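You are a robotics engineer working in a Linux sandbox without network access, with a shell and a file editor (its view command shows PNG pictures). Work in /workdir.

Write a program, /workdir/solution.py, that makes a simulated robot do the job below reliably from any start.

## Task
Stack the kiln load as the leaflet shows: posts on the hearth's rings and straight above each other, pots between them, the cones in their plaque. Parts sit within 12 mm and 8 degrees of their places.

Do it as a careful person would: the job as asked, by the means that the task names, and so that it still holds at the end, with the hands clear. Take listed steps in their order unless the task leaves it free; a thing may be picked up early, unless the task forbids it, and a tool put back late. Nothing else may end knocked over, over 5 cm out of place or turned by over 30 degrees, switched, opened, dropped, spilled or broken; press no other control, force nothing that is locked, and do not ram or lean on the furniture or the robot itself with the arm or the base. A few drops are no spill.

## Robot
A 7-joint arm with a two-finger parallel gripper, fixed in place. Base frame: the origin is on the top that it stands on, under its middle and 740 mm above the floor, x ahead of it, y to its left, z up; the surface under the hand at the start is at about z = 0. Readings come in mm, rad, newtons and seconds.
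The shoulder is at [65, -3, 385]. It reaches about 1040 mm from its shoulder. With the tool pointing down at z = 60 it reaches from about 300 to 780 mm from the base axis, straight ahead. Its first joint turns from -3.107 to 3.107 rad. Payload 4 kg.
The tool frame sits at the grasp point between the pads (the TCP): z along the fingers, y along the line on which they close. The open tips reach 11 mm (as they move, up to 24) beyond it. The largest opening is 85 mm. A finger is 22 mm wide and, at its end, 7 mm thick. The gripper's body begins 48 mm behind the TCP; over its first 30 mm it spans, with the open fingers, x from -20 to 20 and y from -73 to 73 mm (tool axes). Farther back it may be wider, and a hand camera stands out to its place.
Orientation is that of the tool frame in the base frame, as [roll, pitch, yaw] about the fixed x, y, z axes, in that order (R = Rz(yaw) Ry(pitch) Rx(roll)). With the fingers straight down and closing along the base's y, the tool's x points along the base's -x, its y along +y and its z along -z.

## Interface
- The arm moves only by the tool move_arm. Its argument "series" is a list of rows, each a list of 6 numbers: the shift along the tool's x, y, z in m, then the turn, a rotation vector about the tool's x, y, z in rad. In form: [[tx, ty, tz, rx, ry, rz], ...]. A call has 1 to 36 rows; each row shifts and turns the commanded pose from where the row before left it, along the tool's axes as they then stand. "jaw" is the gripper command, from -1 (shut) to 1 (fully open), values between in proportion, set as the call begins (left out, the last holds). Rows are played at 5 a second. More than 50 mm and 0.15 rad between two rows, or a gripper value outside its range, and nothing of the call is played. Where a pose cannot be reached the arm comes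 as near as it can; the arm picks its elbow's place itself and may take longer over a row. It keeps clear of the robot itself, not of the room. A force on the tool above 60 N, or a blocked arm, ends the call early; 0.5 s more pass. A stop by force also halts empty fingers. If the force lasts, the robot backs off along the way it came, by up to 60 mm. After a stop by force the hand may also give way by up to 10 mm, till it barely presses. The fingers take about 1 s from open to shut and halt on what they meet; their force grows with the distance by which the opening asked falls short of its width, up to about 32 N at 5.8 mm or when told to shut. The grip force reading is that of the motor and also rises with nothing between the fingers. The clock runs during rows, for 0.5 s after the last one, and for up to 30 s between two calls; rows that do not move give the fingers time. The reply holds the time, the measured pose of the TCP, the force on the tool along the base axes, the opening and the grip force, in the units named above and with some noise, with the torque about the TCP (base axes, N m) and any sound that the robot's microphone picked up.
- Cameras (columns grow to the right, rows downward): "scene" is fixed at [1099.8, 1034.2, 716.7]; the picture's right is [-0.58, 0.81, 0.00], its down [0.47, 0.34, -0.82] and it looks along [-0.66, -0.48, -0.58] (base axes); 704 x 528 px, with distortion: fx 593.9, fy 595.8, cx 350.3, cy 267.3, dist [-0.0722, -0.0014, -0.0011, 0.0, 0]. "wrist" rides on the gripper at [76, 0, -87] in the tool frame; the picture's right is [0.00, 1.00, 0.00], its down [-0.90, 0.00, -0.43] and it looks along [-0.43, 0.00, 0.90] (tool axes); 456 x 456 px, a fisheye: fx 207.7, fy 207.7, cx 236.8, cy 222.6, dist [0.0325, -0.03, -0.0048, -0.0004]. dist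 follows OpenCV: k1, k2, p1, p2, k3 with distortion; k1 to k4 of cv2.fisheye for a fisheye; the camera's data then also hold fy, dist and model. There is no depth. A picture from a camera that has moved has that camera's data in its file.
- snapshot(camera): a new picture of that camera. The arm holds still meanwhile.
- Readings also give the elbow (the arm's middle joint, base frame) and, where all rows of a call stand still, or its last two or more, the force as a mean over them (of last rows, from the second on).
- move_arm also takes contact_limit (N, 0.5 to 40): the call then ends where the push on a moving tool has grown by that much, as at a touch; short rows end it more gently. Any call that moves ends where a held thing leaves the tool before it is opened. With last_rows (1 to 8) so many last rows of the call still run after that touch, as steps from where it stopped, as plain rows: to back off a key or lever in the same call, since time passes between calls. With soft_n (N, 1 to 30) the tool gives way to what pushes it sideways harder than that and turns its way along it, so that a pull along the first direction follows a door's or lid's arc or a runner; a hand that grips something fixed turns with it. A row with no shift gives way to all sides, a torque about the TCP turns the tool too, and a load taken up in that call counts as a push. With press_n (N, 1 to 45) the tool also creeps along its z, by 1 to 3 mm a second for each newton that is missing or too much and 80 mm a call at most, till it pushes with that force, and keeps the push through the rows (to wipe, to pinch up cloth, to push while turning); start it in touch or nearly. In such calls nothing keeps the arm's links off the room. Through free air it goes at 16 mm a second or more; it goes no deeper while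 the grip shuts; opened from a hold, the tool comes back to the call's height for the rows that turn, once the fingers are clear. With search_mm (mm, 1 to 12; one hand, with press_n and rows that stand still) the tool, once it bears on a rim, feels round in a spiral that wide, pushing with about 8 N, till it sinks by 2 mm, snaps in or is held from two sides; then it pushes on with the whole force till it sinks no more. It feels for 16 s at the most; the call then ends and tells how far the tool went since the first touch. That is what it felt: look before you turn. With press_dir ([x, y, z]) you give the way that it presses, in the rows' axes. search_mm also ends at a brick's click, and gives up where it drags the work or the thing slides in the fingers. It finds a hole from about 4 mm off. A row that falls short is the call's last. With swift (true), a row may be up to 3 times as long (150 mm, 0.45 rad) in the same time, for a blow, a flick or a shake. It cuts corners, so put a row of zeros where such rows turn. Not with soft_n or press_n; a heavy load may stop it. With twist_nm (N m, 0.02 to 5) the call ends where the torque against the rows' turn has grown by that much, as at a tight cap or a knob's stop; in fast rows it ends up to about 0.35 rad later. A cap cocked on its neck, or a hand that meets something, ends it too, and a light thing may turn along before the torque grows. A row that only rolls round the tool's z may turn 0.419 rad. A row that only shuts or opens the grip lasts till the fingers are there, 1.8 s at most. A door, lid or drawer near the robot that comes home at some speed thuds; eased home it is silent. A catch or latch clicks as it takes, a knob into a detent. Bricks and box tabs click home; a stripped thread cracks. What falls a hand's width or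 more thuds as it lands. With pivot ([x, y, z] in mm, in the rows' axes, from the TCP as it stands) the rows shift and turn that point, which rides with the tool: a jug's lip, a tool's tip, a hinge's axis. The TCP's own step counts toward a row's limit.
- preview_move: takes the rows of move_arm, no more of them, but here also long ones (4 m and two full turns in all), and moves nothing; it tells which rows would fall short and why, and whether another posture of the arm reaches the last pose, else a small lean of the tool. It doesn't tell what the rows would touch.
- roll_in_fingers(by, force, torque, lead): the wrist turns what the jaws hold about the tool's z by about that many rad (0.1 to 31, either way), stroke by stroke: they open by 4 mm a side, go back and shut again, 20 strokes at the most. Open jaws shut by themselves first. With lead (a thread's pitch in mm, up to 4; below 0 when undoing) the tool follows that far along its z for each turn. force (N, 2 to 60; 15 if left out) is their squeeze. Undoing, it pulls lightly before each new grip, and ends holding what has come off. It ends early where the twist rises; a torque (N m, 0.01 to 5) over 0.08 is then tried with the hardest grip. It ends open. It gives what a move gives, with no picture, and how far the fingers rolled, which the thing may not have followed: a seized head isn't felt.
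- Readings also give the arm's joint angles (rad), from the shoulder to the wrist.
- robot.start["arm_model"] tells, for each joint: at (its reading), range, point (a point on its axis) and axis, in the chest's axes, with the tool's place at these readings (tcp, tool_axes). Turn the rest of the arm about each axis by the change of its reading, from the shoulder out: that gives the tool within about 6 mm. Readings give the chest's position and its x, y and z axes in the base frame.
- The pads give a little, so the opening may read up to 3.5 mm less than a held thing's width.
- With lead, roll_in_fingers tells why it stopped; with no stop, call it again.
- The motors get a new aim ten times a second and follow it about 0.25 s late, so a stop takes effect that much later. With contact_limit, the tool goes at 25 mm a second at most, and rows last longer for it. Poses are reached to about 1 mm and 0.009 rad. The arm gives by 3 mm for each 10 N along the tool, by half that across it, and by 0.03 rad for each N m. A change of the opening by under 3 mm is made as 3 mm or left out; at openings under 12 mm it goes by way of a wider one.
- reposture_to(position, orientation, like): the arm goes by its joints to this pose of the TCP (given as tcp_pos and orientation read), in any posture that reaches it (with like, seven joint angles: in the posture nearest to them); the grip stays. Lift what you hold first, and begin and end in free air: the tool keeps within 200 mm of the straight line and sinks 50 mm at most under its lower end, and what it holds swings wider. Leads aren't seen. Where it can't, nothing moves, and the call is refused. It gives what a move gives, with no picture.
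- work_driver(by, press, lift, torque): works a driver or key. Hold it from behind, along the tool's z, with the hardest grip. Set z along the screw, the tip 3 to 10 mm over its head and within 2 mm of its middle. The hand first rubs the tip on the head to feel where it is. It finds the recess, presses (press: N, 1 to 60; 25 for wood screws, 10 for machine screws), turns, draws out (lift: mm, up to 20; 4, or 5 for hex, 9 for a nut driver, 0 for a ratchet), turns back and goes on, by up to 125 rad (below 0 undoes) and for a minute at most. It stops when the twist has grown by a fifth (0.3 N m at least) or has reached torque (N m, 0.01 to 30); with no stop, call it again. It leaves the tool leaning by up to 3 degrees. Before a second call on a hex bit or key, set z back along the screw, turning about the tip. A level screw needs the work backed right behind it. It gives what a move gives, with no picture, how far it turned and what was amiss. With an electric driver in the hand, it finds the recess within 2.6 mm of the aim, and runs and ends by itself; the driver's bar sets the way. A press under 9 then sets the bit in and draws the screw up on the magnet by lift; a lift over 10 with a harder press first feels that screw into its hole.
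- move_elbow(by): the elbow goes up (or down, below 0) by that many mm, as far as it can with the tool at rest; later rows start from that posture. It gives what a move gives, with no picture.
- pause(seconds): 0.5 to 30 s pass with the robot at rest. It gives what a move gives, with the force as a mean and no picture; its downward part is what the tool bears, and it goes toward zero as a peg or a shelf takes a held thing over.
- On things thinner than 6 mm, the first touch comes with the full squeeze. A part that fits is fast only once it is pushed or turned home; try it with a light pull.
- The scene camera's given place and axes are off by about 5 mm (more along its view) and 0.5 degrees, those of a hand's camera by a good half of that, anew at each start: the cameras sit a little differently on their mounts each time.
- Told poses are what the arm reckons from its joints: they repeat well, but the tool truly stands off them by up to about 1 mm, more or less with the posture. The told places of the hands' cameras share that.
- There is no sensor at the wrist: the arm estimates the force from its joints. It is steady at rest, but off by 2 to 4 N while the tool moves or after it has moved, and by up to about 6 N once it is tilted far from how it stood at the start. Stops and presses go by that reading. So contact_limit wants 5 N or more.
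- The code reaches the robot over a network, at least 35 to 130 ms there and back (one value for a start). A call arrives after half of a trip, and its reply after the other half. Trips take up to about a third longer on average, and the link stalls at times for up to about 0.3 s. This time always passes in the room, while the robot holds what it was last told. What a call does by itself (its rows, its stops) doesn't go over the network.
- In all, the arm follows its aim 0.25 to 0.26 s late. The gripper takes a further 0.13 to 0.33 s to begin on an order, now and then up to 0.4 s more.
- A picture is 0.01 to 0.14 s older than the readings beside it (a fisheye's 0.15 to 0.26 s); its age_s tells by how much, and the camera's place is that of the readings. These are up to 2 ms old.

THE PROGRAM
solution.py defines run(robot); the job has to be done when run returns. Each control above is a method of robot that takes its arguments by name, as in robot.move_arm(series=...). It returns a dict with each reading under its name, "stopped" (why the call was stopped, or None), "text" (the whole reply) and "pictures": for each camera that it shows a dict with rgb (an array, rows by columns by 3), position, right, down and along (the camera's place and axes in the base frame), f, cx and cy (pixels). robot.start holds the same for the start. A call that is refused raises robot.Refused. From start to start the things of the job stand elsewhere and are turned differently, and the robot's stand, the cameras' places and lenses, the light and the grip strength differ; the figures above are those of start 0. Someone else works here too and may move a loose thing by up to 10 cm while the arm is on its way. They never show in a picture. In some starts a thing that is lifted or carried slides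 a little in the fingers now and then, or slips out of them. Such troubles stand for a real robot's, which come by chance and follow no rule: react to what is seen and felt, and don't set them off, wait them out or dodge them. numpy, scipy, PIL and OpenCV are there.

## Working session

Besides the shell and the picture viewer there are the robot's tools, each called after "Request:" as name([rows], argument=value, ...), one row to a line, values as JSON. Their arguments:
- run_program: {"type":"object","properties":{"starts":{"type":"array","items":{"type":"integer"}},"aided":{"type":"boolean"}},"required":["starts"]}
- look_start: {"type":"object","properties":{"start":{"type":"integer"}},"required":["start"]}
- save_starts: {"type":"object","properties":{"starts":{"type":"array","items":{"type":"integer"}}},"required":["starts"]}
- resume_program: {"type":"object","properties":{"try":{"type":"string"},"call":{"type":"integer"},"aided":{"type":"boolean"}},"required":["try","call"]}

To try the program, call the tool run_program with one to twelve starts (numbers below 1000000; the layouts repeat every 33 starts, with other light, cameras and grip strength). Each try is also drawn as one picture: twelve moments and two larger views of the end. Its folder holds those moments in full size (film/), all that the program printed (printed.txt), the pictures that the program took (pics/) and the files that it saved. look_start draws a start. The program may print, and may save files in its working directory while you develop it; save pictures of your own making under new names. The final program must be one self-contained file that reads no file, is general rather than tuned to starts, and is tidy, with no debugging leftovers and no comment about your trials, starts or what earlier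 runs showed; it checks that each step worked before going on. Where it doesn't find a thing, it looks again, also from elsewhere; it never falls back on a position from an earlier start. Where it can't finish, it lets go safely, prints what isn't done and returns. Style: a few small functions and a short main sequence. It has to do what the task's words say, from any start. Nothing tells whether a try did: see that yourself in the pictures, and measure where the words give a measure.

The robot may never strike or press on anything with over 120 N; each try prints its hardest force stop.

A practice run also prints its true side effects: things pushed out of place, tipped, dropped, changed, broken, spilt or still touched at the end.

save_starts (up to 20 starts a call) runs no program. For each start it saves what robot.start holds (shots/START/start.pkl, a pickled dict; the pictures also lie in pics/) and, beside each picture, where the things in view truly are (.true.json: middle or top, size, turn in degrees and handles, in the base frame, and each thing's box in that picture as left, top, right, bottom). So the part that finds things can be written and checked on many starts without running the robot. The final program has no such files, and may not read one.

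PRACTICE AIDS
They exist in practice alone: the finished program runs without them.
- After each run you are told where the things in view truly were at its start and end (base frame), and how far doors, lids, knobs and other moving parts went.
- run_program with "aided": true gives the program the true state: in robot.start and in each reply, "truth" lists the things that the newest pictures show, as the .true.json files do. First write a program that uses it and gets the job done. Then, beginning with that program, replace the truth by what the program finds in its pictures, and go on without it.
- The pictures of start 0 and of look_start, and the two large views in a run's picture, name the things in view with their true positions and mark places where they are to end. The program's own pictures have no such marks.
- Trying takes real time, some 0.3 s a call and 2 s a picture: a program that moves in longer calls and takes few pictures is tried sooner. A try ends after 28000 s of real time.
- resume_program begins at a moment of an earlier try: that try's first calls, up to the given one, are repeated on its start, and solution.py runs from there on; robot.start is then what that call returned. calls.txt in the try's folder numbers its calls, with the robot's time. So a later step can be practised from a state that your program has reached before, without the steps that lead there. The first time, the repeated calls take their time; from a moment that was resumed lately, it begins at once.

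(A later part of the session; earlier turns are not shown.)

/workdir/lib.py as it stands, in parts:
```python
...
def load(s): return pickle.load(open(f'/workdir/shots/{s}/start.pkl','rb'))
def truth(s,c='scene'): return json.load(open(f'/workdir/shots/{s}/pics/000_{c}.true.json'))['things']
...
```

View /workdir/tmp/a.png

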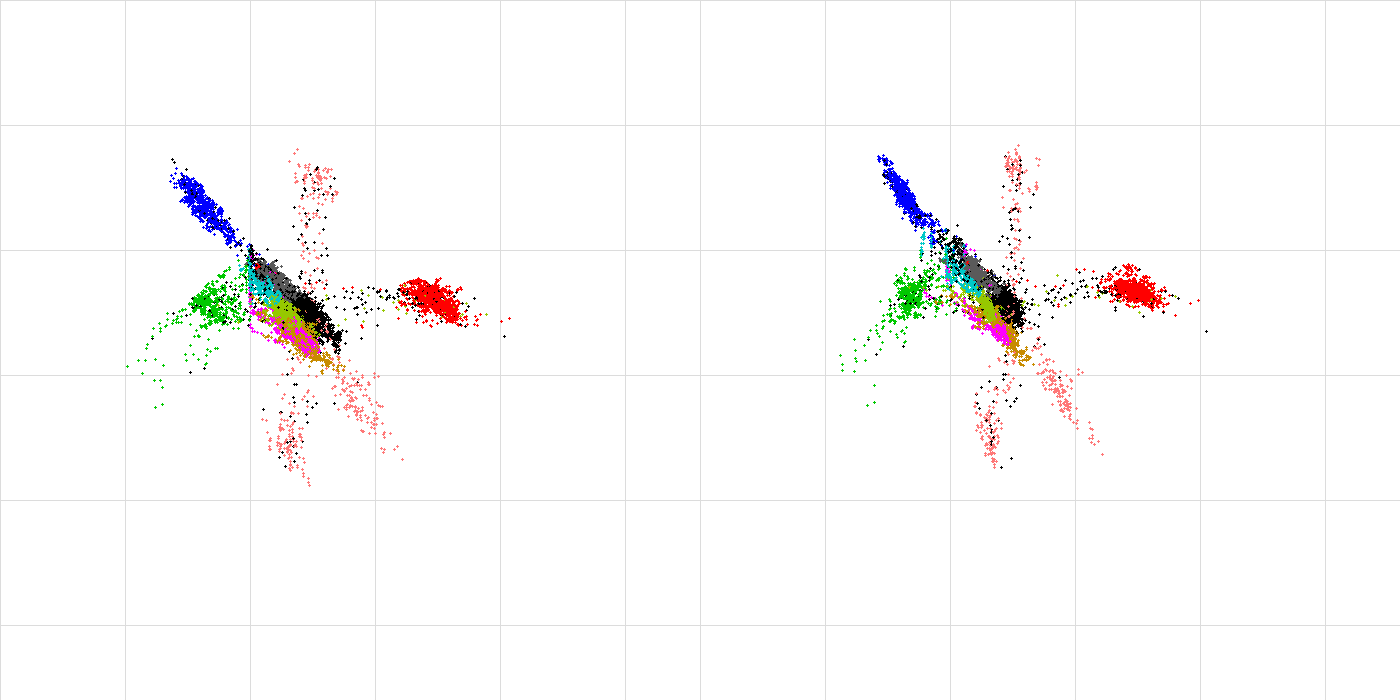

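```bash
cd /workdir; ls; cat motion.py; cat lib.py
```

```text
cal.py
lib.py
motion.py
pics
runs
shapefit.py
shots
solution.py
start0
tmp
import numpy as np
from scipy.spatial.transform import Rotation as Rot
d=np.radians
def pose(r): return np.array(r['tcp_pos'],float), Rot.from_euler('xyz',r['orientation']).as_matrix()
def aim(head,tilt,roll=0):
    head,tilt=d(head),d(tilt)
    h=np.array([np.cos(head),np.sin(head),0]); z=h*np.sin(tilt)+np.array([0,0,-np.cos(tilt)]); x=h*np.cos(tilt)+np.array([0,0,np.sin(tilt)])
    return np.array([x,np.cross(z,x),z]).T@Rot.from_euler('z',roll,degrees=True).as_matrix()
class Arm:
    def __init__(s,robot): s.robot=robot; s.r=robot.start; s.cmd=pose(s.r)
    def log(s,tag):
        p,R=pose(s.r); print(tag,'err',np.round(p-s.cmd[0],1),s.r['stopped'],'t',s.r['clock'],'F',s.r['ft_force'],'M',s.r['moment'],'w',s.r['gripper_width'],s.r['grip_force'],'q',np.round(s.r['joint angles'],1), s.r['text'].split('chest axes')[1].split('\n',1)[1:])
    def go(s,p,R=None,step=40.,still=2,**kw):
        p=np.array(p,float); p0,R0=s.cmd; R=R0 if R is None else R; w=Rot.from_matrix(R0.T@R).as_rotvec()
        n=max(1,int(np.ceil(max(np.linalg.norm(p-p0)/step,np.linalg.norm(w)/.14)))); dR=Rot.from_rotvec(w/n).as_matrix(); rows=[]
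        for _ in range(n): rows.append([float(x) for x in (*(R0.T@(p-p0)/n/1000),*(w/n))]); R0=R0@dR
        rows+=[[0.]*6]*still
        for i in range(0,len(rows),36): s.r=s.robot.move_arm(series=rows[i:i+36],**kw)
        s.cmd=(p,R); s.log(f'go {p.round()}')
        if s.r['stopped']: s.cmd=pose(s.r)
    def jaw(s,w,n=1):
        s.r=s.robot.move_arm(series=[[0.]*6]*n,jaw=float(np.clip(w/42.5-1,-1,1))); s.log(f'jaw {w}')
    def rep(s,p,R,like):
        s.r=s.robot.reposture_to(position=[float(x) for x in p],orientation=[float(x) for x in Rot.from_matrix(R).as_euler('xyz')],like=like); s.cmd=(np.array(p,float),R); s.log(f'rep {p}')
    def shot(s,name=None,cam='wrist'):
        r=s.robot.snapshot(camera=cam)
        if name: print('   truth',[(t['centre'],t['tilt']) for t in r['truth'] if name in t['name']])
import pickle,json,cv2,numpy as np
def load(s): return pickle.load(open(f'/workdir/shots/{s}/start.pkl','rb'))
def truth(s,c='scene'): return json.load(open(f'/workdir/shots/{s}/pics/000_{c}.true.json'))['things']
def loadpic(path):
    p=json.load(open(path[:-4]+'.json')); p['rgb']=cv2.imread(path)[:,:,::-1].copy(); return p
class Cam:
    def __init__(s,p):
        s.rgb=p['rgb']; s.pos=np.array(p['position'],float)
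        s.R=np.array([p['right'],p['down'],p['along']],float)
        s.f=np.array([p['f'],p.get('fy',p['f'])]); s.c=np.array([p['cx'],p['cy']]); s.k=np.array(p['dist'],float); s.fish=p['model']=='fisheye'
    def project(s,P):
        q=(np.asarray(P,float)-s.pos)@s.R.T
        if s.fish:
            r=np.hypot(q[...,0],q[...,1])+1e-9; t=np.arctan2(r,q[...,2]); t2=t*t
            d=t*(1+t2*(s.k[0]+t2*(s.k[1]+t2*(s.k[2]+t2*s.k[3]))))
            u=q[...,:2]*(d/r)[...,None]
        else:
            x=q[...,0]/q[...,2]; y=q[...,1]/q[...,2]; r2=x*x+y*y; k1,k2,p1,p2,k3=s.k
            g=1+r2*(k1+r2*(k2+r2*k3))
            u=np.stack([x*g+2*p1*x*y+p2*(r2+2*x*x),y*g+p1*(r2+2*y*y)+2*p2*x*y],-1)
        return u*s.f+s.c
    def ray(s,uv):
        uv=np.asarray(uv,float); u=(uv-s.c)/s.f
        if s.fish:
            d=np.linalg.norm(u,axis=-1)+1e-9; t=d.copy()
            for _ in range(12):
                t2=t*t; t=d/(1+t2*(s.k[0]+t2*(s.k[1]+t2*(s.k[2]+t2*s.k[3]))))
            v=np.concatenate([u*(np.sin(t)/d)[...,None],np.cos(t)[...,None]],-1)
        else:
            w=cv2.undistortPoints(u.reshape(-1,1,2),np.eye(3),s.k).reshape(u.shape)
            v=np.concatenate([w,np.ones(w.shape[:-1]+(1,))],-1); v/=np.linalg.norm(v,axis=-1,keepdims=True)
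        return v@s.R
    def at(s,uv,z):
        v=s.ray(uv); return s.pos+v*((z-s.pos[2])/v[...,2])[...,None]
    def plane(s,o,a,b,w,h):
        i,j=np.meshgrid(np.arange(w),np.arange(h)); P=np.array(o)+i[...,None]*np.array(a)+j[...,None]*np.array(b)
        uv=s.project(P).astype(np.float32); return cv2.remap(s.rgb,uv[...,0],uv[...,1],cv2.INTER_CUBIC)
def tri(rays):
    A=np.zeros((3,3));b=np.zeros(3)
    for p,v in rays:
        M=np.eye(3)-np.outer(v,v);A+=M;b+=M@p
    return np.linalg.solve(A,b)
def ortho(cam,z,x0,x1,y0,y1,s=1.0):
    """top view, x to the right, y up"""
    return cam.plane([x0,y1,z],[s,0,0],[0,-s,0],int((x1-x0)/s),int((y1-y0)/s))
def grid(im,x0,x1,y0,y1,s,step=100):
    im=np.ascontiguousarray(im)
    for x in range(int(np.ceil(x0/step))*step,int(x1),step):
        cv2.line(im,(int((x-x0)/s),0),(int((x-x0)/s),im.shape[0]),(0,255,255),1); cv2.putText(im,str(x),(int((x-x0)/s)+2,12),0,.4,(255,0,0),1)
    for y in range(int(np.ceil(y0/step))*step,int(y1),step):
        cv2.line(im,(0,int((y1-y)/s)),(im.shape[1],int((y1-y)/s)),(0,255,255),1); cv2.putText(im,str(y),(2,int((y1-y)/s)-2),0,.4,(255,0,0),1)
    return im
def save(n,im): cv2.imwrite(f'/workdir/tmp/{n}.png',np.ascontiguousarray(im[:,:,::-1]))
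```

```bash
cd /workdir; cat solution.py | tail -80; cat tmp/kin.py; cat shapefit.py; cat cal.py
```

```text
import numpy as np
from scipy.spatial.transform import Rotation as Rot
d=np.radians
def pose(r): return np.array(r['tcp_pos'],float), Rot.from_euler('xyz',r['orientation']).as_matrix()
def aim(head,tilt,roll=0):
    head,tilt=d(head),d(tilt)
    h=np.array([np.cos(head),np.sin(head),0]); z=h*np.sin(tilt)+np.array([0,0,-np.cos(tilt)]); x=h*np.cos(tilt)+np.array([0,0,np.sin(tilt)])
    return np.array([x,np.cross(z,x),z]).T@Rot.from_euler('z',roll,degrees=True).as_matrix()
class Arm:
    def __init__(s,robot): s.robot=robot; s.r=robot.start; s.cmd=pose(s.r)
    def log(s,tag):
        p,R=pose(s.r); print(tag,'err',np.round(p-s.cmd[0],1),s.r['stopped'],'t',s.r['clock'],'F',s.r['ft_force'],'M',s.r['moment'],'w',s.r['gripper_width'],s.r['grip_force'],'q',np.round(s.r['joint angles'],1), s.r['text'].split('chest axes')[1].split('\n',1)[1:])
    def go(s,p,R=None,step=40.,still=2,**kw):
        p=np.array(p,float); p0,R0=s.cmd; R=R0 if R is None else R; w=Rot.from_matrix(R0.T@R).as_rotvec()
        n=max(1,int(np.ceil(max(np.linalg.norm(p-p0)/step,np.linalg.norm(w)/.14)))); dR=Rot.from_rotvec(w/n).as_matrix(); rows=[]
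        for _ in range(n): rows.append([float(x) for x in (*(R0.T@(p-p0)/n/1000),*(w/n))]); R0=R0@dR
        rows+=[[0.]*6]*still
        for i in range(0,len(rows),36): s.r=s.robot.move_arm(series=rows[i:i+36],**kw)
        s.cmd=(p,R); s.log(f'go {p.round()}')
        if s.r['stopped']: s.cmd=pose(s.r)
    def jaw(s,w,n=1):
        s.r=s.robot.move_arm(series=[[0.]*6]*n,jaw=float(np.clip(w/42.5-1,-1,1))); s.log(f'jaw {w}')
    def rep(s,p,R,like):
        s.r=s.robot.reposture_to(position=[float(x) for x in p],orientation=[float(x) for x in Rot.from_matrix(R).as_euler('xyz')],like=like); s.cmd=(np.array(p,float),R); s.log(f'rep {p}')
    def shot(s,name=None,cam='wrist'):
        r=s.robot.snapshot(camera=cam)
        if name: print('   truth',[(t['centre'],t['tilt']) for t in r['truth'] if name in t['name']])
def run(robot):
    a=Arm(robot); H=np.array([450,400.]); U=lambda t: np.array([np.cos(d(t)),np.sin(d(t))])
    a.rep([500,400,200],aim(0,0),[.7,.8,0,1.3,0,1,-.7])
    for src,t in (((598,325),-90),((598,400),150),((598,475),30)):
        a.go([*src,130],aim(0,0),jaw=.2); a.go([*src,62]); a.jaw(0); a.go([*src,140]); a.shot('tall')
        q=H+66*U(t); a.go([*q,140]); a.go([*q,96.5],step=15); a.jaw(45); a.go([*q,170]); a.shot('tall')
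    # near shelf
    a.go([400,450,280]); S=np.array([100,380.])
    R=aim(-30,70,90)
    a.rep([*(S+130*U(150)),200],R,[2,.9,0,1.2,-1.5,1.5,0])
    a.jaw(36); a.go([*(S+130*U(150)),58],step=25); a.shot('shelf'); a.shot(cam='scene')
    a.go([*(S+75*U(150)),58],step=15); a.shot('shelf'); a.jaw(0,6); a.shot('shelf'); a.shot(cam='scene')
    for z in (75,95,125): a.go([*(S+75*U(150)),z],step=8); a.shot('shelf')
    a.go([*(S+75*U(150)),200],aim(-10,90,90)); a.shot('shelf'); a.shot(cam='scene')
    a.go([*(H+75*U(168)),170],aim(-12,90,90)); a.shot('shelf'); a.shot(cam='scene')
    a.go([*(H+75*U(190)),170],aim(10,90,90)); a.go([*(H+75*U(193)),125],aim(13,90,90)); a.shot('shelf')
    a.go([*(H+75*U(193)),111],step=4); a.shot('shelf');a.shot(cam='scene')
    a.jaw(20,4); a.shot('shelf'); a.go([*(H+135*U(193)),113],step=10); a.go([*(H+135*U(193)),250]); a.shot('shelf'); a.shot('tall',cam='scene')
    # cone: yellow, corner toward +y
    a.rep([200,500,200],aim(180,0),[1.3,.7,0,1.5,0,.9,1.6]); 
    for (x,y),z in (((64.5,540+2.9),40),((120,540+2.9),36)):
        a.go([x,y,130],jaw=0.); a.shot(); a.go([x,y,z+8],step=15); a.shot(); a.jaw(0); a.shot(); a.go([x,y,100],step=15); a.shot(); a.go([x,y,z+8.5],step=15); a.jaw(40); a.go([x,y,130]); a.shot()
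import re,numpy as np
from lib import *
from motion import *
from scipy.spatial.transform import Rotation as Rot
st=load(0); m=st['arm_model']; P=np.array(m['point'])+st['chest position']; A=np.array(m['axis']); A/=np.linalg.norm(A,axis=1,keepdims=True); q0=np.array(m['at'])
def fk(q):
    R=np.eye(3); t=np.zeros(3); ps=[];ax=[]
    for p,a,d in zip(P,A,q-q0):
        ps.append(R@p+t); ax.append(R@a); Q=Rot.from_rotvec(a*d).as_matrix(); t=t+R@(p-Q@p); R=R@Q
    return R@(np.array(m['tcp'])+st['chest position'])+t,R@np.array(m['tool_axes']).T,np.array(ps),np.array(ax)
def step(q,p,R,W):
    for _ in range(3):
        t,Q,ps,ax=fk(q); J=np.vstack([np.cross(ax,t-ps).T/1000,ax.T*.3]); e=np.r_[(p-t)/1000,Rot.from_matrix(R@Q.T).as_rotvec()*.3]
        q=q+W*(J.T@np.linalg.solve((J*W)@J.T+1e-5*np.eye(6),e))
    return q
if __name__=='__main__':
    qs=[np.array(json.loads(re.search(r'q (\[.*?\])',l).group(1))) for l in open('runs/005_start0/printed.txt') if l.startswith('go')]
    np.set_printoptions(precision=2,suppress=True,linewidth=200)
    for a,b in zip(qs,qs[1:]):
        p,R,_,_=fk(a); p2,R2,ps,_=fk(b); w=Rot.from_matrix(R.T@R2).as_rotvec(); q=a
        for s in np.linspace(0,1,30): q=step(q,p+(p2-p)*s,R@Rot.from_rotvec(w*s).as_matrix(),np.ones(7))
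        print(b,q-b,ps[3].round())
    print(fk(np.zeros(7))[2].round(1),fk(np.zeros(7))[3],fk(np.zeros(7))[:2])
from cal import *
def lathe(prof,n=40,ph=0):
    a=np.arange(n)*2*np.pi/n+ph
    return np.array([[r*np.cos(t),r*np.sin(t),z] for r,z in prof for t in a])
def sil(pieces,eye,n=60):
    allp=np.vstack(pieces); v=allp.mean(0)-eye; v/=np.linalg.norm(v); a=np.cross(v,[.3,.2,.9]); a/=np.linalg.norm(a); b=np.cross(v,a)
    Q=[(((p-eye)@np.array([a,b]).T)/((p-eye)@v)[:,None]*1000).astype(np.float32) for p in pieces]
    H=[cv2.convexHull(q,returnPoints=False).ravel() for q in Q]; out=[];off=0
    for k,(p,q,h) in enumerate(zip(pieces,Q,H)):
        h2=np.roll(h,-1); e=q[h2]-q[h]; l=np.linalg.norm(e,axis=1); cum=np.r_[0,np.cumsum(l)]
        s=(np.arange(n)+.5)/n*cum[-1]; i=np.searchsorted(cum,s)-1; w=(s-cum[i])/l[i]
        nn=np.c_[e[i,1],-e[i,0]]/l[i][:,None]; pt=q[h[i]]+e[i]*w[:,None]
        keep=np.array([all(cv2.pointPolygonTest(Q[j][H[j]],tuple(map(float,x+m*3)),False)<0 for j in range(len(Q)) if j!=k) for x,m in zip(pt,nn)])
        out.append(np.c_[h[i]+off,h2[i]+off,w,nn@np.array([a,b])][keep]); off+=len(p)
    o=np.vstack(out); return o[:,0].astype(int),o[:,1].astype(int),o[:,2:3],o[:,3:]
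GM=None
def gmask():
    global GM
    if GM is None:
        m=np.max([cv2.imread(f'runs/005_start0/pics/{n:03d}_wrist.png').max(2) for n in (3,6,9,12,63,65,54)],0)
        sd=np.std([cv2.imread(f'runs/005_start0/pics/{n:03d}_wrist.png').astype(float)[...,2]-cv2.imread(f'runs/005_start0/pics/{n:03d}_wrist.png')[...,0] for n in (3,6,9,12,63,65,54,40,33)],0)
        m=(sd<5)&(m<150); m=cv2.morphologyEx(m.astype(np.uint8),cv2.MORPH_OPEN,np.ones((5,5))); m[:250,60:400]=0
        GM=cv2.dilate(m,np.ones((11,11)))
    return GM
def edges(c,P,N,L,chan=None):
    uv=c.project(P); n=c.project(P+N)-uv; n/=np.linalg.norm(n,axis=1,keepdims=True)
    t=np.arange(-L-1,L+1.01,.125); pts=(uv[:,None]+n[:,None]*t[:,None]).astype(np.float32)
    im=cv2.GaussianBlur(c.rgb.astype(np.float32),(0,0),.6)
    pr=cv2.remap(im,pts[...,0],pts[...,1],cv2.INTER_CUBIC)
    g=pr[:,16:]-pr[:,:-16]
    g=np.linalg.norm(g,axis=2) if chan is None else -(g@np.array(chan,float))
    t=t[8:-8]; k=g.argmax(1); ok=(g.max(1)>14)&(k>0)&(k<len(t)-1)
    ok&=(cv2.remap(gmask(),uv[None,:,0].astype(np.float32),uv[None,:,1].astype(np.float32),0,borderValue=1)[0]==0)&(np.linalg.norm(uv-c.c,axis=1)<212)
    return uv+n*t[k][:,None],n,ok
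def fit(model,x,cams,chan=None,Ls=(7,5,4,3,2,2,1.5),prior=None,show=None):
    m=len(x); x=np.r_[np.array(x,float),np.zeros(2*len(cams))]; x0=x.copy(); base=model; model=lambda x: base(x[:m]); cams=[copy.copy(c) for c in cams]; cc=[c.c.copy() for c in cams]
    def setc(x):
        for k,c in enumerate(cams): c.c=cc[k]+x[m+2*k:m+2*k+2]
    for L in Ls:
        obs=[]
        for c in cams:
            pcs=model(x); V=np.vstack(pcs); i,j,w,N=sil(pcs,c.pos); P=V[i]*(1-w)+V[j]*w
            o,n,ok=edges(c,P,N,L,chan); obs.append((i[ok],j[ok],w[ok],o[ok],n[ok]))
        def res(x):
            V=np.vstack(model(x)); setc(x)
            return np.concatenate([((c.project(V[i]*(1-w)+V[j]*w)-o)*n).sum(1) for c,(i,j,w,o,n) in zip(cams,obs)]+[(x-x0)[:m]*.05,x[m:]*.4])
        x=least_squares(res,x,loss='cauchy',f_scale=max(.3,L/4)).x
    print(x[:m].round(1),'mad',np.median(abs(res(x))).round(2),len(res(x)))
    if show is not None:
        ims=[]
        for c,ob in zip(cams,obs):
            V=np.vstack(model(x)); mm=c.project(V.mean(0)); r=np.abs(c.project(V)-mm).max()*1.2; s=100/r
            im=cv2.warpAffine(c.rgb,np.array([[s,0,100-s*mm[0]],[0,s,100-s*mm[1]]]),(200,200),flags=cv2.INTER_CUBIC)
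            i,j,w,N=sil(model(x),c.pos)
            for p in c.project(V[i]*(1-w)+V[j]*w): cv2.circle(im,tuple(np.round((p-mm)*s+100).astype(int)),1,(0,255,255),-1)
            ims.append(im)
        show.append(np.hstack((ims+[ims[0]*0]*7)[:7]))
    return x[:m]
def place(V,x,y,z,yaw=0): return V@Rot.from_euler('z',yaw,degrees=True).as_matrix().T+[x,y,z]
from lib import *
from scipy.optimize import least_squares
from scipy.spatial.transform import Rotation as Rot
from scipy.ndimage import map_coordinates
import copy
def W(n,run='005_start0'): return Cam(loadpic(f'runs/{run}/pics/{n:03d}_wrist.png'))
def corr(c,e):
    d=copy.copy(c); d.pos=c.pos+c.R.T@e[:3]; d.R=Rot.from_rotvec(e[3:6]).as_matrix()@c.R; return d
def samp(im,uv): return map_coordinates(im,[uv[...,1],uv[...,0]],order=1,mode='nearest')
if __name__=='__main__':
    cams=[W(n) for n in (3,6,9,12,15,17)]
    th=np.linspace(0,2*np.pi,48,endpoint=False); U=np.stack([np.cos(th),np.sin(th),0*th],-1)
    x=np.array([0,0,0,0,0,0, 450,390,0,42,68,15.5])
    def rings(x):
        return np.concatenate([np.array([x[6]+x[10]*np.cos(a+x[8]),x[7]+x[10]*np.sin(a+x[8]),x[9]])+x[11]*U for a in np.radians([-90,30,150])])
    for L in (8,8,5,3,2,2):
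        obs=[]
        for c in cams:
            d=corr(c,x); P=rings(x); uv=d.project(P); n=d.project(P+np.tile(U,(3,1)))-uv; n/=np.linalg.norm(n,axis=1,keepdims=True)
            t=np.arange(-L,L+.01,.1); g=cv2.GaussianBlur(c.rgb[...,1].astype(np.float32),(0,0),.8)
            pr=samp(g,uv[:,None]+n[:,None]*t[:,None]); k=pr.argmin(1); ok=(pr.max(1)-pr.min(1)>20)&(pr.min(1)>70)&(k>0)&(k<len(t)-1)
            obs.append((uv+n*t[k][:,None],n,ok))
        def res(x): return np.concatenate([((corr(c,x).project(rings(x))-o)*n).sum(1)[ok] for c,(o,n,ok) in zip(cams,obs)])
        s=least_squares(res,x,loss='soft_l1',f_scale=.3,x_scale=[1]*3+[.01]*3+[1,1,.01,1,1,1]); x=s.x
        print(x.round(4),np.std(res(x)),len(res(x)))
    np.save('tmp/e0.npy',x[:6])
    print(np.sqrt(np.diag(np.linalg.inv(s.jac.T@s.jac)))*.3)
def view(c,P,size=90,n=450):
    """pinhole-like view of the plane through P facing the camera, up = +z"""
    P=np.array(P,float); v=P-c.pos; v/=np.linalg.norm(v); r=np.cross(v,[0,0,1.]); r/=np.linalg.norm(r); d=np.cross(v,r); s=size/n
    return c.plane(P-r*size/2-d*size/2,r*s,d*s,n,n)
```

View /workdir/start0/pics/000_scene.png

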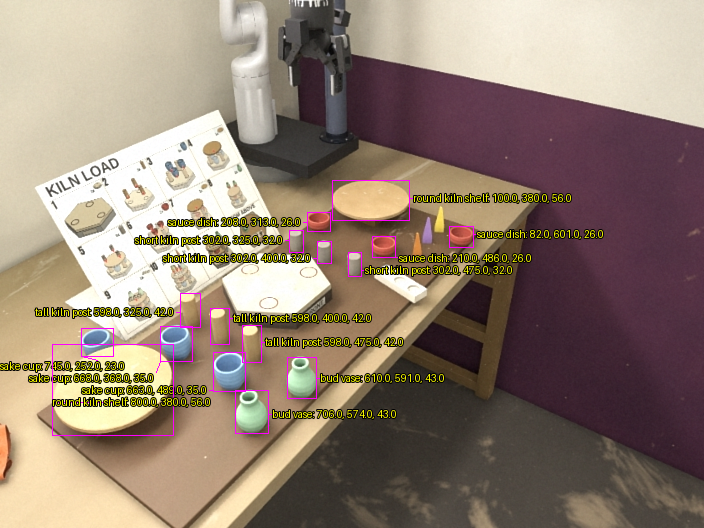

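View /workdir/start0/pics/000_wrist.png

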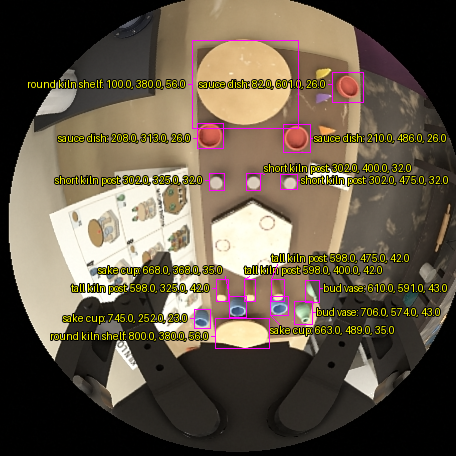

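```bash
cd /workdir; tail -5 runs/007_start0/calls.txt | cut -c1-250; tail -8 runs/007_start0/printed.txt | cut -c1-250; python3 -c "
from lib import *
s=load(15); print(s.keys()); print(s['arm_model']); print(s['chest position'],s['chest axes'],s['tcp_pos'],s['orientation'],s['joint angles'])
for k in [0,2,3,4,5,13,14,27,29,31]:
    s=load(k); print(k,s['tcp_pos'],s['orientation'],s['joint angles'])
print(truth(0)[0])
"
```

```text
28 44.5 s move_arm
29 45.9 s move_arm
30 47.3 s move_arm
31 47.5 s snapshot
32 49.2 s move_arm
    s.r=s.robot.reposture_to(position=[float(x) for x in p],orientation=[float(x) for x in Rot.from_matrix(R).as_euler('xyz')],like=like); s.cmd=(np.array(p,float),R); s.log(f'rep {p}')
        ~~~~~~~~~~~~~~~~~~~~^^^^^^^^^^^^^^^^^^^^^^^^^^^^^^^^^^^^^^^^^^^^^^^^^^^^^^^^^^^^^^^^^^^^^^^^^^^^^^^^^^^^^^^^^^^^^^^^^^^^^^^^^^^^^
    return self._answer()
           ~~~~~~~~~~~~^^
Refused: it found no way there; nothing moved
dict_keys(['stopped', 'text', 'clock', 'tcp_pos', 'orientation', 'ft_force', 'moment', 'gripper_width', 'grip_force', 'joint angles', 'elbow', 'chest position', 'chest axes', 'pictures', 'arm_model'])
{'at': [-0.09512, 0.36198, 0.5592, 1.579, -0.1974, 1.25559, -2.45515], 'range': [[-3.05433, 3.05433], [-2.19911, 2.19911], [-3.05433, 3.05433], [0.03491, 2.53073], [-3.05433, 3.05433], [-2.04204, 2.04204], [-3.05433, 3.05433]], 'point': [[60.0, 0.0, -128.3], [59.5, -5.4, 0.0], [133.0, -18.8, 196.8], [210.8, -20.8, 392.3], [367.9, -141.4, 327.0], [446.0, -205.1, 294.4], [446.3, -205.4, 126.9]], 'axis': [[0.0, 0.0, 1.0], [0.0949, 0.9955, 0.0], [-0.3525, 0.0336, -0.9352], [0.5743, 0.7968, -0.1878], [-0.736, 0.603, 0.3077], [0.6335, 0.7737, -0.0012], [-0.0011, 0.0024, 1.0]], 'slides': [False, False, False, False, False, False, False], 'tcp':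 [446.4, -205.7, -15.1], 'tool_axes': [[-1.0, -0.0004, -0.0011], [-0.0004, 1.0, -0.0024], [0.0011, -0.0024, -1.0]]}
[-0.2, -0.1, 385.0] [[1.0, 0.0004, 0.0], [-0.0004, 1.0, 0.0], [0.0, 0.0, 1.0]] [446.3, -205.6, 369.8] [-3.14, 0.002, 3.141] [-0.094, 0.361, 0.559, 1.58, -0.197, 1.255, -2.456]
0 [272.8, 369.9, 366.9] [3.141, 0.0, -3.141] [0.998, 0.321, -0.065, 1.602, 0.023, 1.22, 2.075]
2 [288.1, 358.4, 352.8] [-3.141, 0.0, 3.142] [0.944, 0.328, -0.077, 1.639, 0.026, 1.175, 2.114]
3 [-3.0, 459.7, 331.7] [3.142, 0.0, -3.141] [1.632, 0.436, -0.108, 1.548, 0.051, 1.161, 1.393]
4 [70.2, 511.5, 316.1] [-3.142, 0.0, -3.141] [1.497, 0.555, -0.086, 1.401, 0.049, 1.187, 1.555]
5 [525.0, 141.3, 276.7] [3.141, 0.002, -3.141] [-0.014, 0.593, -0.49, 1.557, 0.305, 1.068, 2.59]
13 [385.2, 279.0, 317.1] [3.141, 0.0, -3.141] [0.553, 0.382, -0.211, 1.693, 0.089, 1.077, 2.349]
14 [342.1, 360.3, 265.7] [3.141, 0.0, -3.142] [0.813, 0.501, -0.133, 1.681, 0.079, 0.965, 2.166]
27 [455.8, 294.9, 369.6] [-3.141, 0.0, -3.141] [0.501, 0.482, -0.222, 1.358, 0.105, 1.312, 2.416]
29 [187.0, 382.3, 324.0] [3.142, 0.0, -3.142] [1.194, 0.311, -0.07, 1.765, 0.024, 1.066, 1.869]
31 [520.9, 198.3, 320.4] [3.141, 0.0, 3.142] [0.021, 0.616, -0.658, 1.417, 0.384, 1.237, 2.426]
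{'name': 'tall kiln post', 'centre': [598.0, 325.0, 42.0], 'size': [26.0, 26.0, 60.0], 'yaw': -180.0, 'tilt': 0, 'foot_top_z': [12.0, 72.0], 'box': [180, 293, 200, 327]}
```

```bash
cd /workdir; mkdir -p src; cat > core.py <<'EOF'
import numpy as np, cv2
from scipy.spatial.transform import Rotation

def shift(x=0.0, y=0.0, z=0.0):
    pose = np.eye(4)
    pose[:3, 3] = x, y, z
    return pose

def spin(vector):
    pose = np.eye(4)
    pose[:3, :3] = cv2.Rodrigues(np.array(vector, float))[0]
    return pose

def turn(axis, degrees):
    return spin(np.eye(3)["xyz".index(axis)] * np.radians(degrees))

def rotvec(pose):
    return Rotation.from_matrix(pose[:3, :3]).as_rotvec()

def apply(pose, points):
    return np.asarray(points, float) @ pose[:3, :3].T + pose[:3, 3]

inv = np.linalg.inv

def between(a, b, long_way=False, step=45.0):
    quat = Rotation.from_matrix(b[:3, :3] @ a[:3, :3].T).as_quat(canonical=True)
    yaw = 2 * np.arctan2(quat[2], quat[3])
    lean = rotvec(spin([0, 0, -yaw]) @ b @ inv(a))
    yaw -= long_way * np.copysign(2 * np.pi, yaw)
    way = b[:3, 3] - a[:3, 3]
    count = int(max(np.linalg.norm(way) / step, np.hypot(yaw, np.linalg.norm(lean)) / (step * 0.003))) + 1
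    poses = []
    for s in np.arange(1, count + 1) / count:
        pose = spin([0, 0, s * yaw]) @ spin(s * lean) @ a
        pose[:3, 3] = a[:3, 3] + s * way
        poses.append(pose)
    return poses

class Arm:
    def __init__(self, robot, start=None):
        self.robot, self.reading = robot, robot.start
        start = start or robot.start
        model = start["arm_model"]
        self.zero, self.limits = np.array(model["at"]), np.array(model["range"])
        self.points = np.array(model["point"]) + start["chest position"]
        self.axes = np.array(model["axis"]) / np.linalg.norm(model["axis"], axis=1, keepdims=True)
        self.tool = shift(*np.add(model["tcp"], start["chest position"]))
        self.tool[:3, :3] = np.transpose(model["tool_axes"])
        self.pose = self.measured()

    def measured(self):
        pose = shift(*self.reading["tcp_pos"])
        pose[:3, :3] = Rotation.from_euler("xyz", self.reading["orientation"]).as_matrix()
        return pose

    def forward(self, joints):
        pose, points, axes = np.eye(4), [], []
        for point, axis, angle in zip(self.points, self.axes, joints - self.zero):
            points.append(apply(pose, point))
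            axes.append(pose[:3, :3] @ axis)
            link = spin(axis * angle)
            link[:3, 3] = point - link[:3, :3] @ point
            pose = pose @ link
        return pose @ self.tool, np.array(points), np.array(axes)

    def follow(self, joints, goal):
        for _ in range(3):
            pose, points, axes = self.forward(joints)
            error = np.r_[(goal[:3, 3] - pose[:3, 3]) / 300, rotvec(goal @ inv(pose))]
            jacobian = np.vstack([np.cross(axes, pose[:3, 3] - points).T / 300, axes.T])
            joints = joints + jacobian.T @ np.linalg.solve(jacobian @ jacobian.T + 1e-4 * np.eye(6), error)
        return joints, points, np.linalg.norm(error) * 300

    def play(self, poses, still=2, **options):
        steps = [inv(a) @ b for a, b in zip([self.pose] + poses, poses)]
        rows = [[*map(float, s[:3, 3] / 1000), *map(float, rotvec(s))] for s in steps] + [[0.0] * 6] * still
        for i in range(0, len(rows), 36):
            self.reading = self.robot.move_arm(series=rows[i:i + 36], **options)
            if self.reading["stopped"]:
                self.pose = self.measured()
                return False
        self.pose = poses[-1] if poses else self.pose
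        return True

    def go(self, *goals, step=45.0, **options):
        poses = [self.pose]
        for goal in goals:
            poses += between(poses[-1], goal, step=step)
        return self.play(poses[1:], **options)

def jaw(w): return float(np.clip(w / 42.5 - 1, -1, 1))
def aim(head, tilt, roll=0): return turn('z', head) @ turn('y', -tilt) @ turn('x', 180) @ turn('z', roll)
EOF
cat > tmp/t1.py <<'EOF'
from core import *
import lib
np.set_printoptions(precision=2,suppress=True,linewidth=200)
class Rb: start=lib.load(0)
a=Arm(Rb)
def sim(q,p,goals,lw=False):
    worst=9;err=0
    for k,g in enumerate(goals):
        for x in between(p,g,lw and k==0):
            q,pts,e=a.follow(q,x); worst=min(worst,(q-a.limits[:,0]).min(),(a.limits[:,1]-q).min()); err=max(err,e)
        p=g
    return q,worst,err,pts
q,*_=sim(np.array(Rb.start['joint angles']),a.pose,[shift(400,450,280)@aim(0,0)]); print(q)
p0=shift(400,450,280)@aim(0,0)
for name,S,azs,tilt in (('near',(100,380),(-20,20,40,90,130,150,170),68),('far',(800,380),(130,155,180,205),55)):
  for az in azs:
    for roll in (90,-90):
      for lw in (0,1):
        G=shift(*S,58)@turn('z',az)@shift(75)@aim(180,tilt,roll); H=G@shift(z=-60)
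        q1,w,e,pts=sim(q,p0,[shift(z=120)@H,H,G],lw)
        L=shift(*S,200)@turn('z',az)@shift(75)@aim(180,90,roll)
        P=shift(450,400,112)@turn('z',170)@shift(75)@aim(180,90,roll)
        q2,w2,e2,pts2=sim(q1,G,[L,shift(z=88)@P,P])
        if min(w,w2)>-.2: print(name,az,roll,lw,q1,round(w,2),round(e,1),pts[3].round(),'|',q2,round(w2,2),round(e2,1),pts2[3].round())
EOF
time python3 tmp/t1.py
```

```text
[ 0.58  0.81 -0.71  1.23  0.52  1.28  5.01]
real	0m4.285s
user	0m4.319s
sys	0m0.072s
```

```bash
cd /workdir; sed -i 's/\[shift(400,450,280)@aim(0,0)\]); print/[shift(400,450,280)@aim(0,0)],True); print/' tmp/t1.py; time python3 tmp/t1.py; grep "^go \[400" runs/007_start0/printed.txt | cut -c1-220
```

```text
[ 1.25  0.76  0.64  1.27 -0.44  1.26 -0.61]
near 150 90 1 [ 1.97  1.51 -0.14  0.93  0.67  1.83  1.89] -0.13 0.0 [-97. 390. 411.] | [1.65 1.48 0.15 1.51 1.31 1.46 1.75] -0.18 0.0 [ 33. 419. 420.]
near 150 -90 0 [ 2.24  1.55  0.55  0.95  0.11  1.69 -0.9 ] 0.09 0.0 [-196.  334.  391.] | [ 2.05  1.67  0.79  1.53  0.68  0.95 -1.04] -0.0 0.0 [-128.  374.  337.]
near 170 90 1 [ 2.07  1.41 -0.21  1.32  0.87  1.62  1.76] 0.09 0.0 [-134.  367.  453.] | [1.63 1.48 0.13 1.51 1.33 1.48 1.75] 0.05 0.0 [ 40. 419. 421.]
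near 170 -90 0 [ 2.48  1.45  0.52  1.34  0.25  1.32 -0.93] 0.47 0.0 [-265.  263.  432.] | [ 2.06  1.68  0.81  1.53  0.66  0.94 -1.02] 0.38 0.0 [-130.  372.  334.]
far 155 90 0 [ 1.18  1.78  1.57  0.68 -0.77  0.95 -2.88] 0.17 0.2 [229. 375. 292.] | [ 2.32  2.25  1.61  1.54 -0.69  0.97 -3.13] -0.15 0.3 [-151.  245.  115.]
far 155 -90 0 [ 1.08  1.58  0.84  0.67  0.16  0.86 -0.08] 0.45 0.0 [264. 368. 374.] | [ 2.18  1.83  1.05  1.53  0.27  0.83 -0.73] 0.37 0.2 [-166.  337.  273.]
far 180 90 0 [ 0.94  1.3   0.36  1.35 -1.27 -0.41 -1.14] 0.79 0.3 [305. 324. 496.] | [ 1.66  1.49  0.17  1.51 -1.84 -1.45 -1.39] 0.59 0.4 [ 30. 418. 420.]
far 180 -90 0 [ 1.2   1.47  0.91  1.36  0.23 -0.03  0.06] 0.62 0.1 [218. 388. 422.] | [ 2.28  2.02  1.31  1.54 -0.22  0.83 -0.34] 0.18 0.1 [-177.  293.  196.]
far 205 -90 0 [ 0.91  1.34  0.68  1.59  0.28 -0.66  0.65] 0.68 0.0 [318. 319. 478.] | [ 1.81  1.52  0.39  1.52 -2.03 -1.25  1.83] 0.59 0.1 [-33. 410. 403.]
go [400. 450. 280.] err [-0.4 -0.4  0.1] None t 49.2 F [0.8, 1.3, 0.3] M [-0.13, -0.03, 0.05] w 44.9 0.0 q [ 0.9  0.7  0.   1.3 -0.   1.2 -0.9] []
real	0m2.340s
user	0m2.486s
sys	0m0.048s
```

```bash
cd /workdir; cat >> core.py <<'EOF'

def lift_elbow(a, joints, goal):
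    for _ in range(25):
        pose, points, axes = a.forward(joints)
        free = np.linalg.svd(np.vstack([np.cross(axes, pose[:3, 3] - points).T / 300, axes.T]))[2][-1]
        rise = np.cross(axes[:3], points[3] - points[:3])[:, 2] @ free[:3]
        if abs(rise) < 10: break
        joints, points, _ = a.follow(joints + free * np.clip(rise / 400, -.2, .2), goal)
    return joints
EOF
cat > tmp/t1.py <<'EOF'
from core import *
import lib
np.set_printoptions(precision=2,suppress=True,linewidth=200)
class Rb: start=lib.load(0)
a=Arm(Rb)
def sim(q,p,goals,lw=False):
    worst=9;err=0;low=999
    for k,g in enumerate(goals):
        for i,x in enumerate(between(p,g,lw and k==0)):
            q,pts,e=a.follow(q,x); worst=min(worst,(q-a.limits[:,0]).min(),(a.limits[:,1]-q).min()); err=max(err,e)
            if i%10==9: q=lift_elbow(a,q,x)
        p=g; q=lift_elbow(a,q,p)
    return q,worst,err,a.forward(q)[1]
q=np.array([.9,.7,0,1.3,0,1.2,-.9])
p0=shift(400,450,280)@aim(0,0)
for name,S,azs,tilt in (('near',(100,380),(-20,0,20,40,130),60),('far',(800,380),(130,155,180,205),55)):
  for az in azs:
    for roll in (90,-90):
      for lw in (0,1):
        G=shift(*S,58)@turn('z',az)@shift(75)@aim(180,tilt,roll); H=G@shift(z=-60)
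        q1,w,e,pts=sim(q,p0,[shift(z=120)@H,H,G],lw)
        if w<-.1: continue
        L=shift(*S,200)@turn('z',az)@shift(75)@aim(180,90,roll)
        P=shift(450,400,112)@turn('z',170)@shift(75)@aim(180,90,roll)
        q2,w2,e2,_=sim(q1,G,[L])
        for lw2 in (0,1):
            q3,w3,e3,pts2=sim(q2,L,[shift(z=88)@P,P],lw2)
            if w3>-.1: print(name,az,roll,lw,lw2,q1,round(w,2),round(e,1),pts[3].round(),'|',round(w2,2),q3,round(w3,2),round(e3,1),pts2[3].round())
EOF
time python3 tmp/t1.py
```

```text
far 155 -90 0 0 [ 0.9   1.51  0.15  0.65  0.99  1.   -0.35] 0.43 0.0 [324. 327. 410.] | 0.63 [ 1.54  1.48 -0.01  1.51  1.43  1.6  -1.42] 0.43 0.2 [ 78. 419. 423.]
far 180 90 0 0 [ 0.79  1.27  0.09  1.35 -1.2  -0.59 -1.01] 0.8 0.2 [347. 283. 507.] | 0.87 [ 1.53  1.48 -0.03  1.51 -1.7  -1.62 -1.42] 0.24 0.0 [ 85. 419. 422.]
far 180 -90 0 0 [ 0.79  1.27  0.08  1.34  1.94  0.59 -1.01] 0.62 2.0 [348. 282. 507.] | 0.86 [ 1.52  1.48 -0.03  1.51  1.45  1.62 -1.42] 0.23 0.0 [ 85. 419. 422.]
far 205 -90 0 0 [ 0.56  1.22  0.1   1.57 -0.03 -0.6   1.46] 0.67 53.9 [397. 206. 530.] | 0.63 [ 1.53  1.48 -0.02  1.51 -1.7  -1.61  1.72] -0.0 0.0 [ 83. 419. 422.]
real	0m3.936s
user	0m4.045s
sys	0m0.040s
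```

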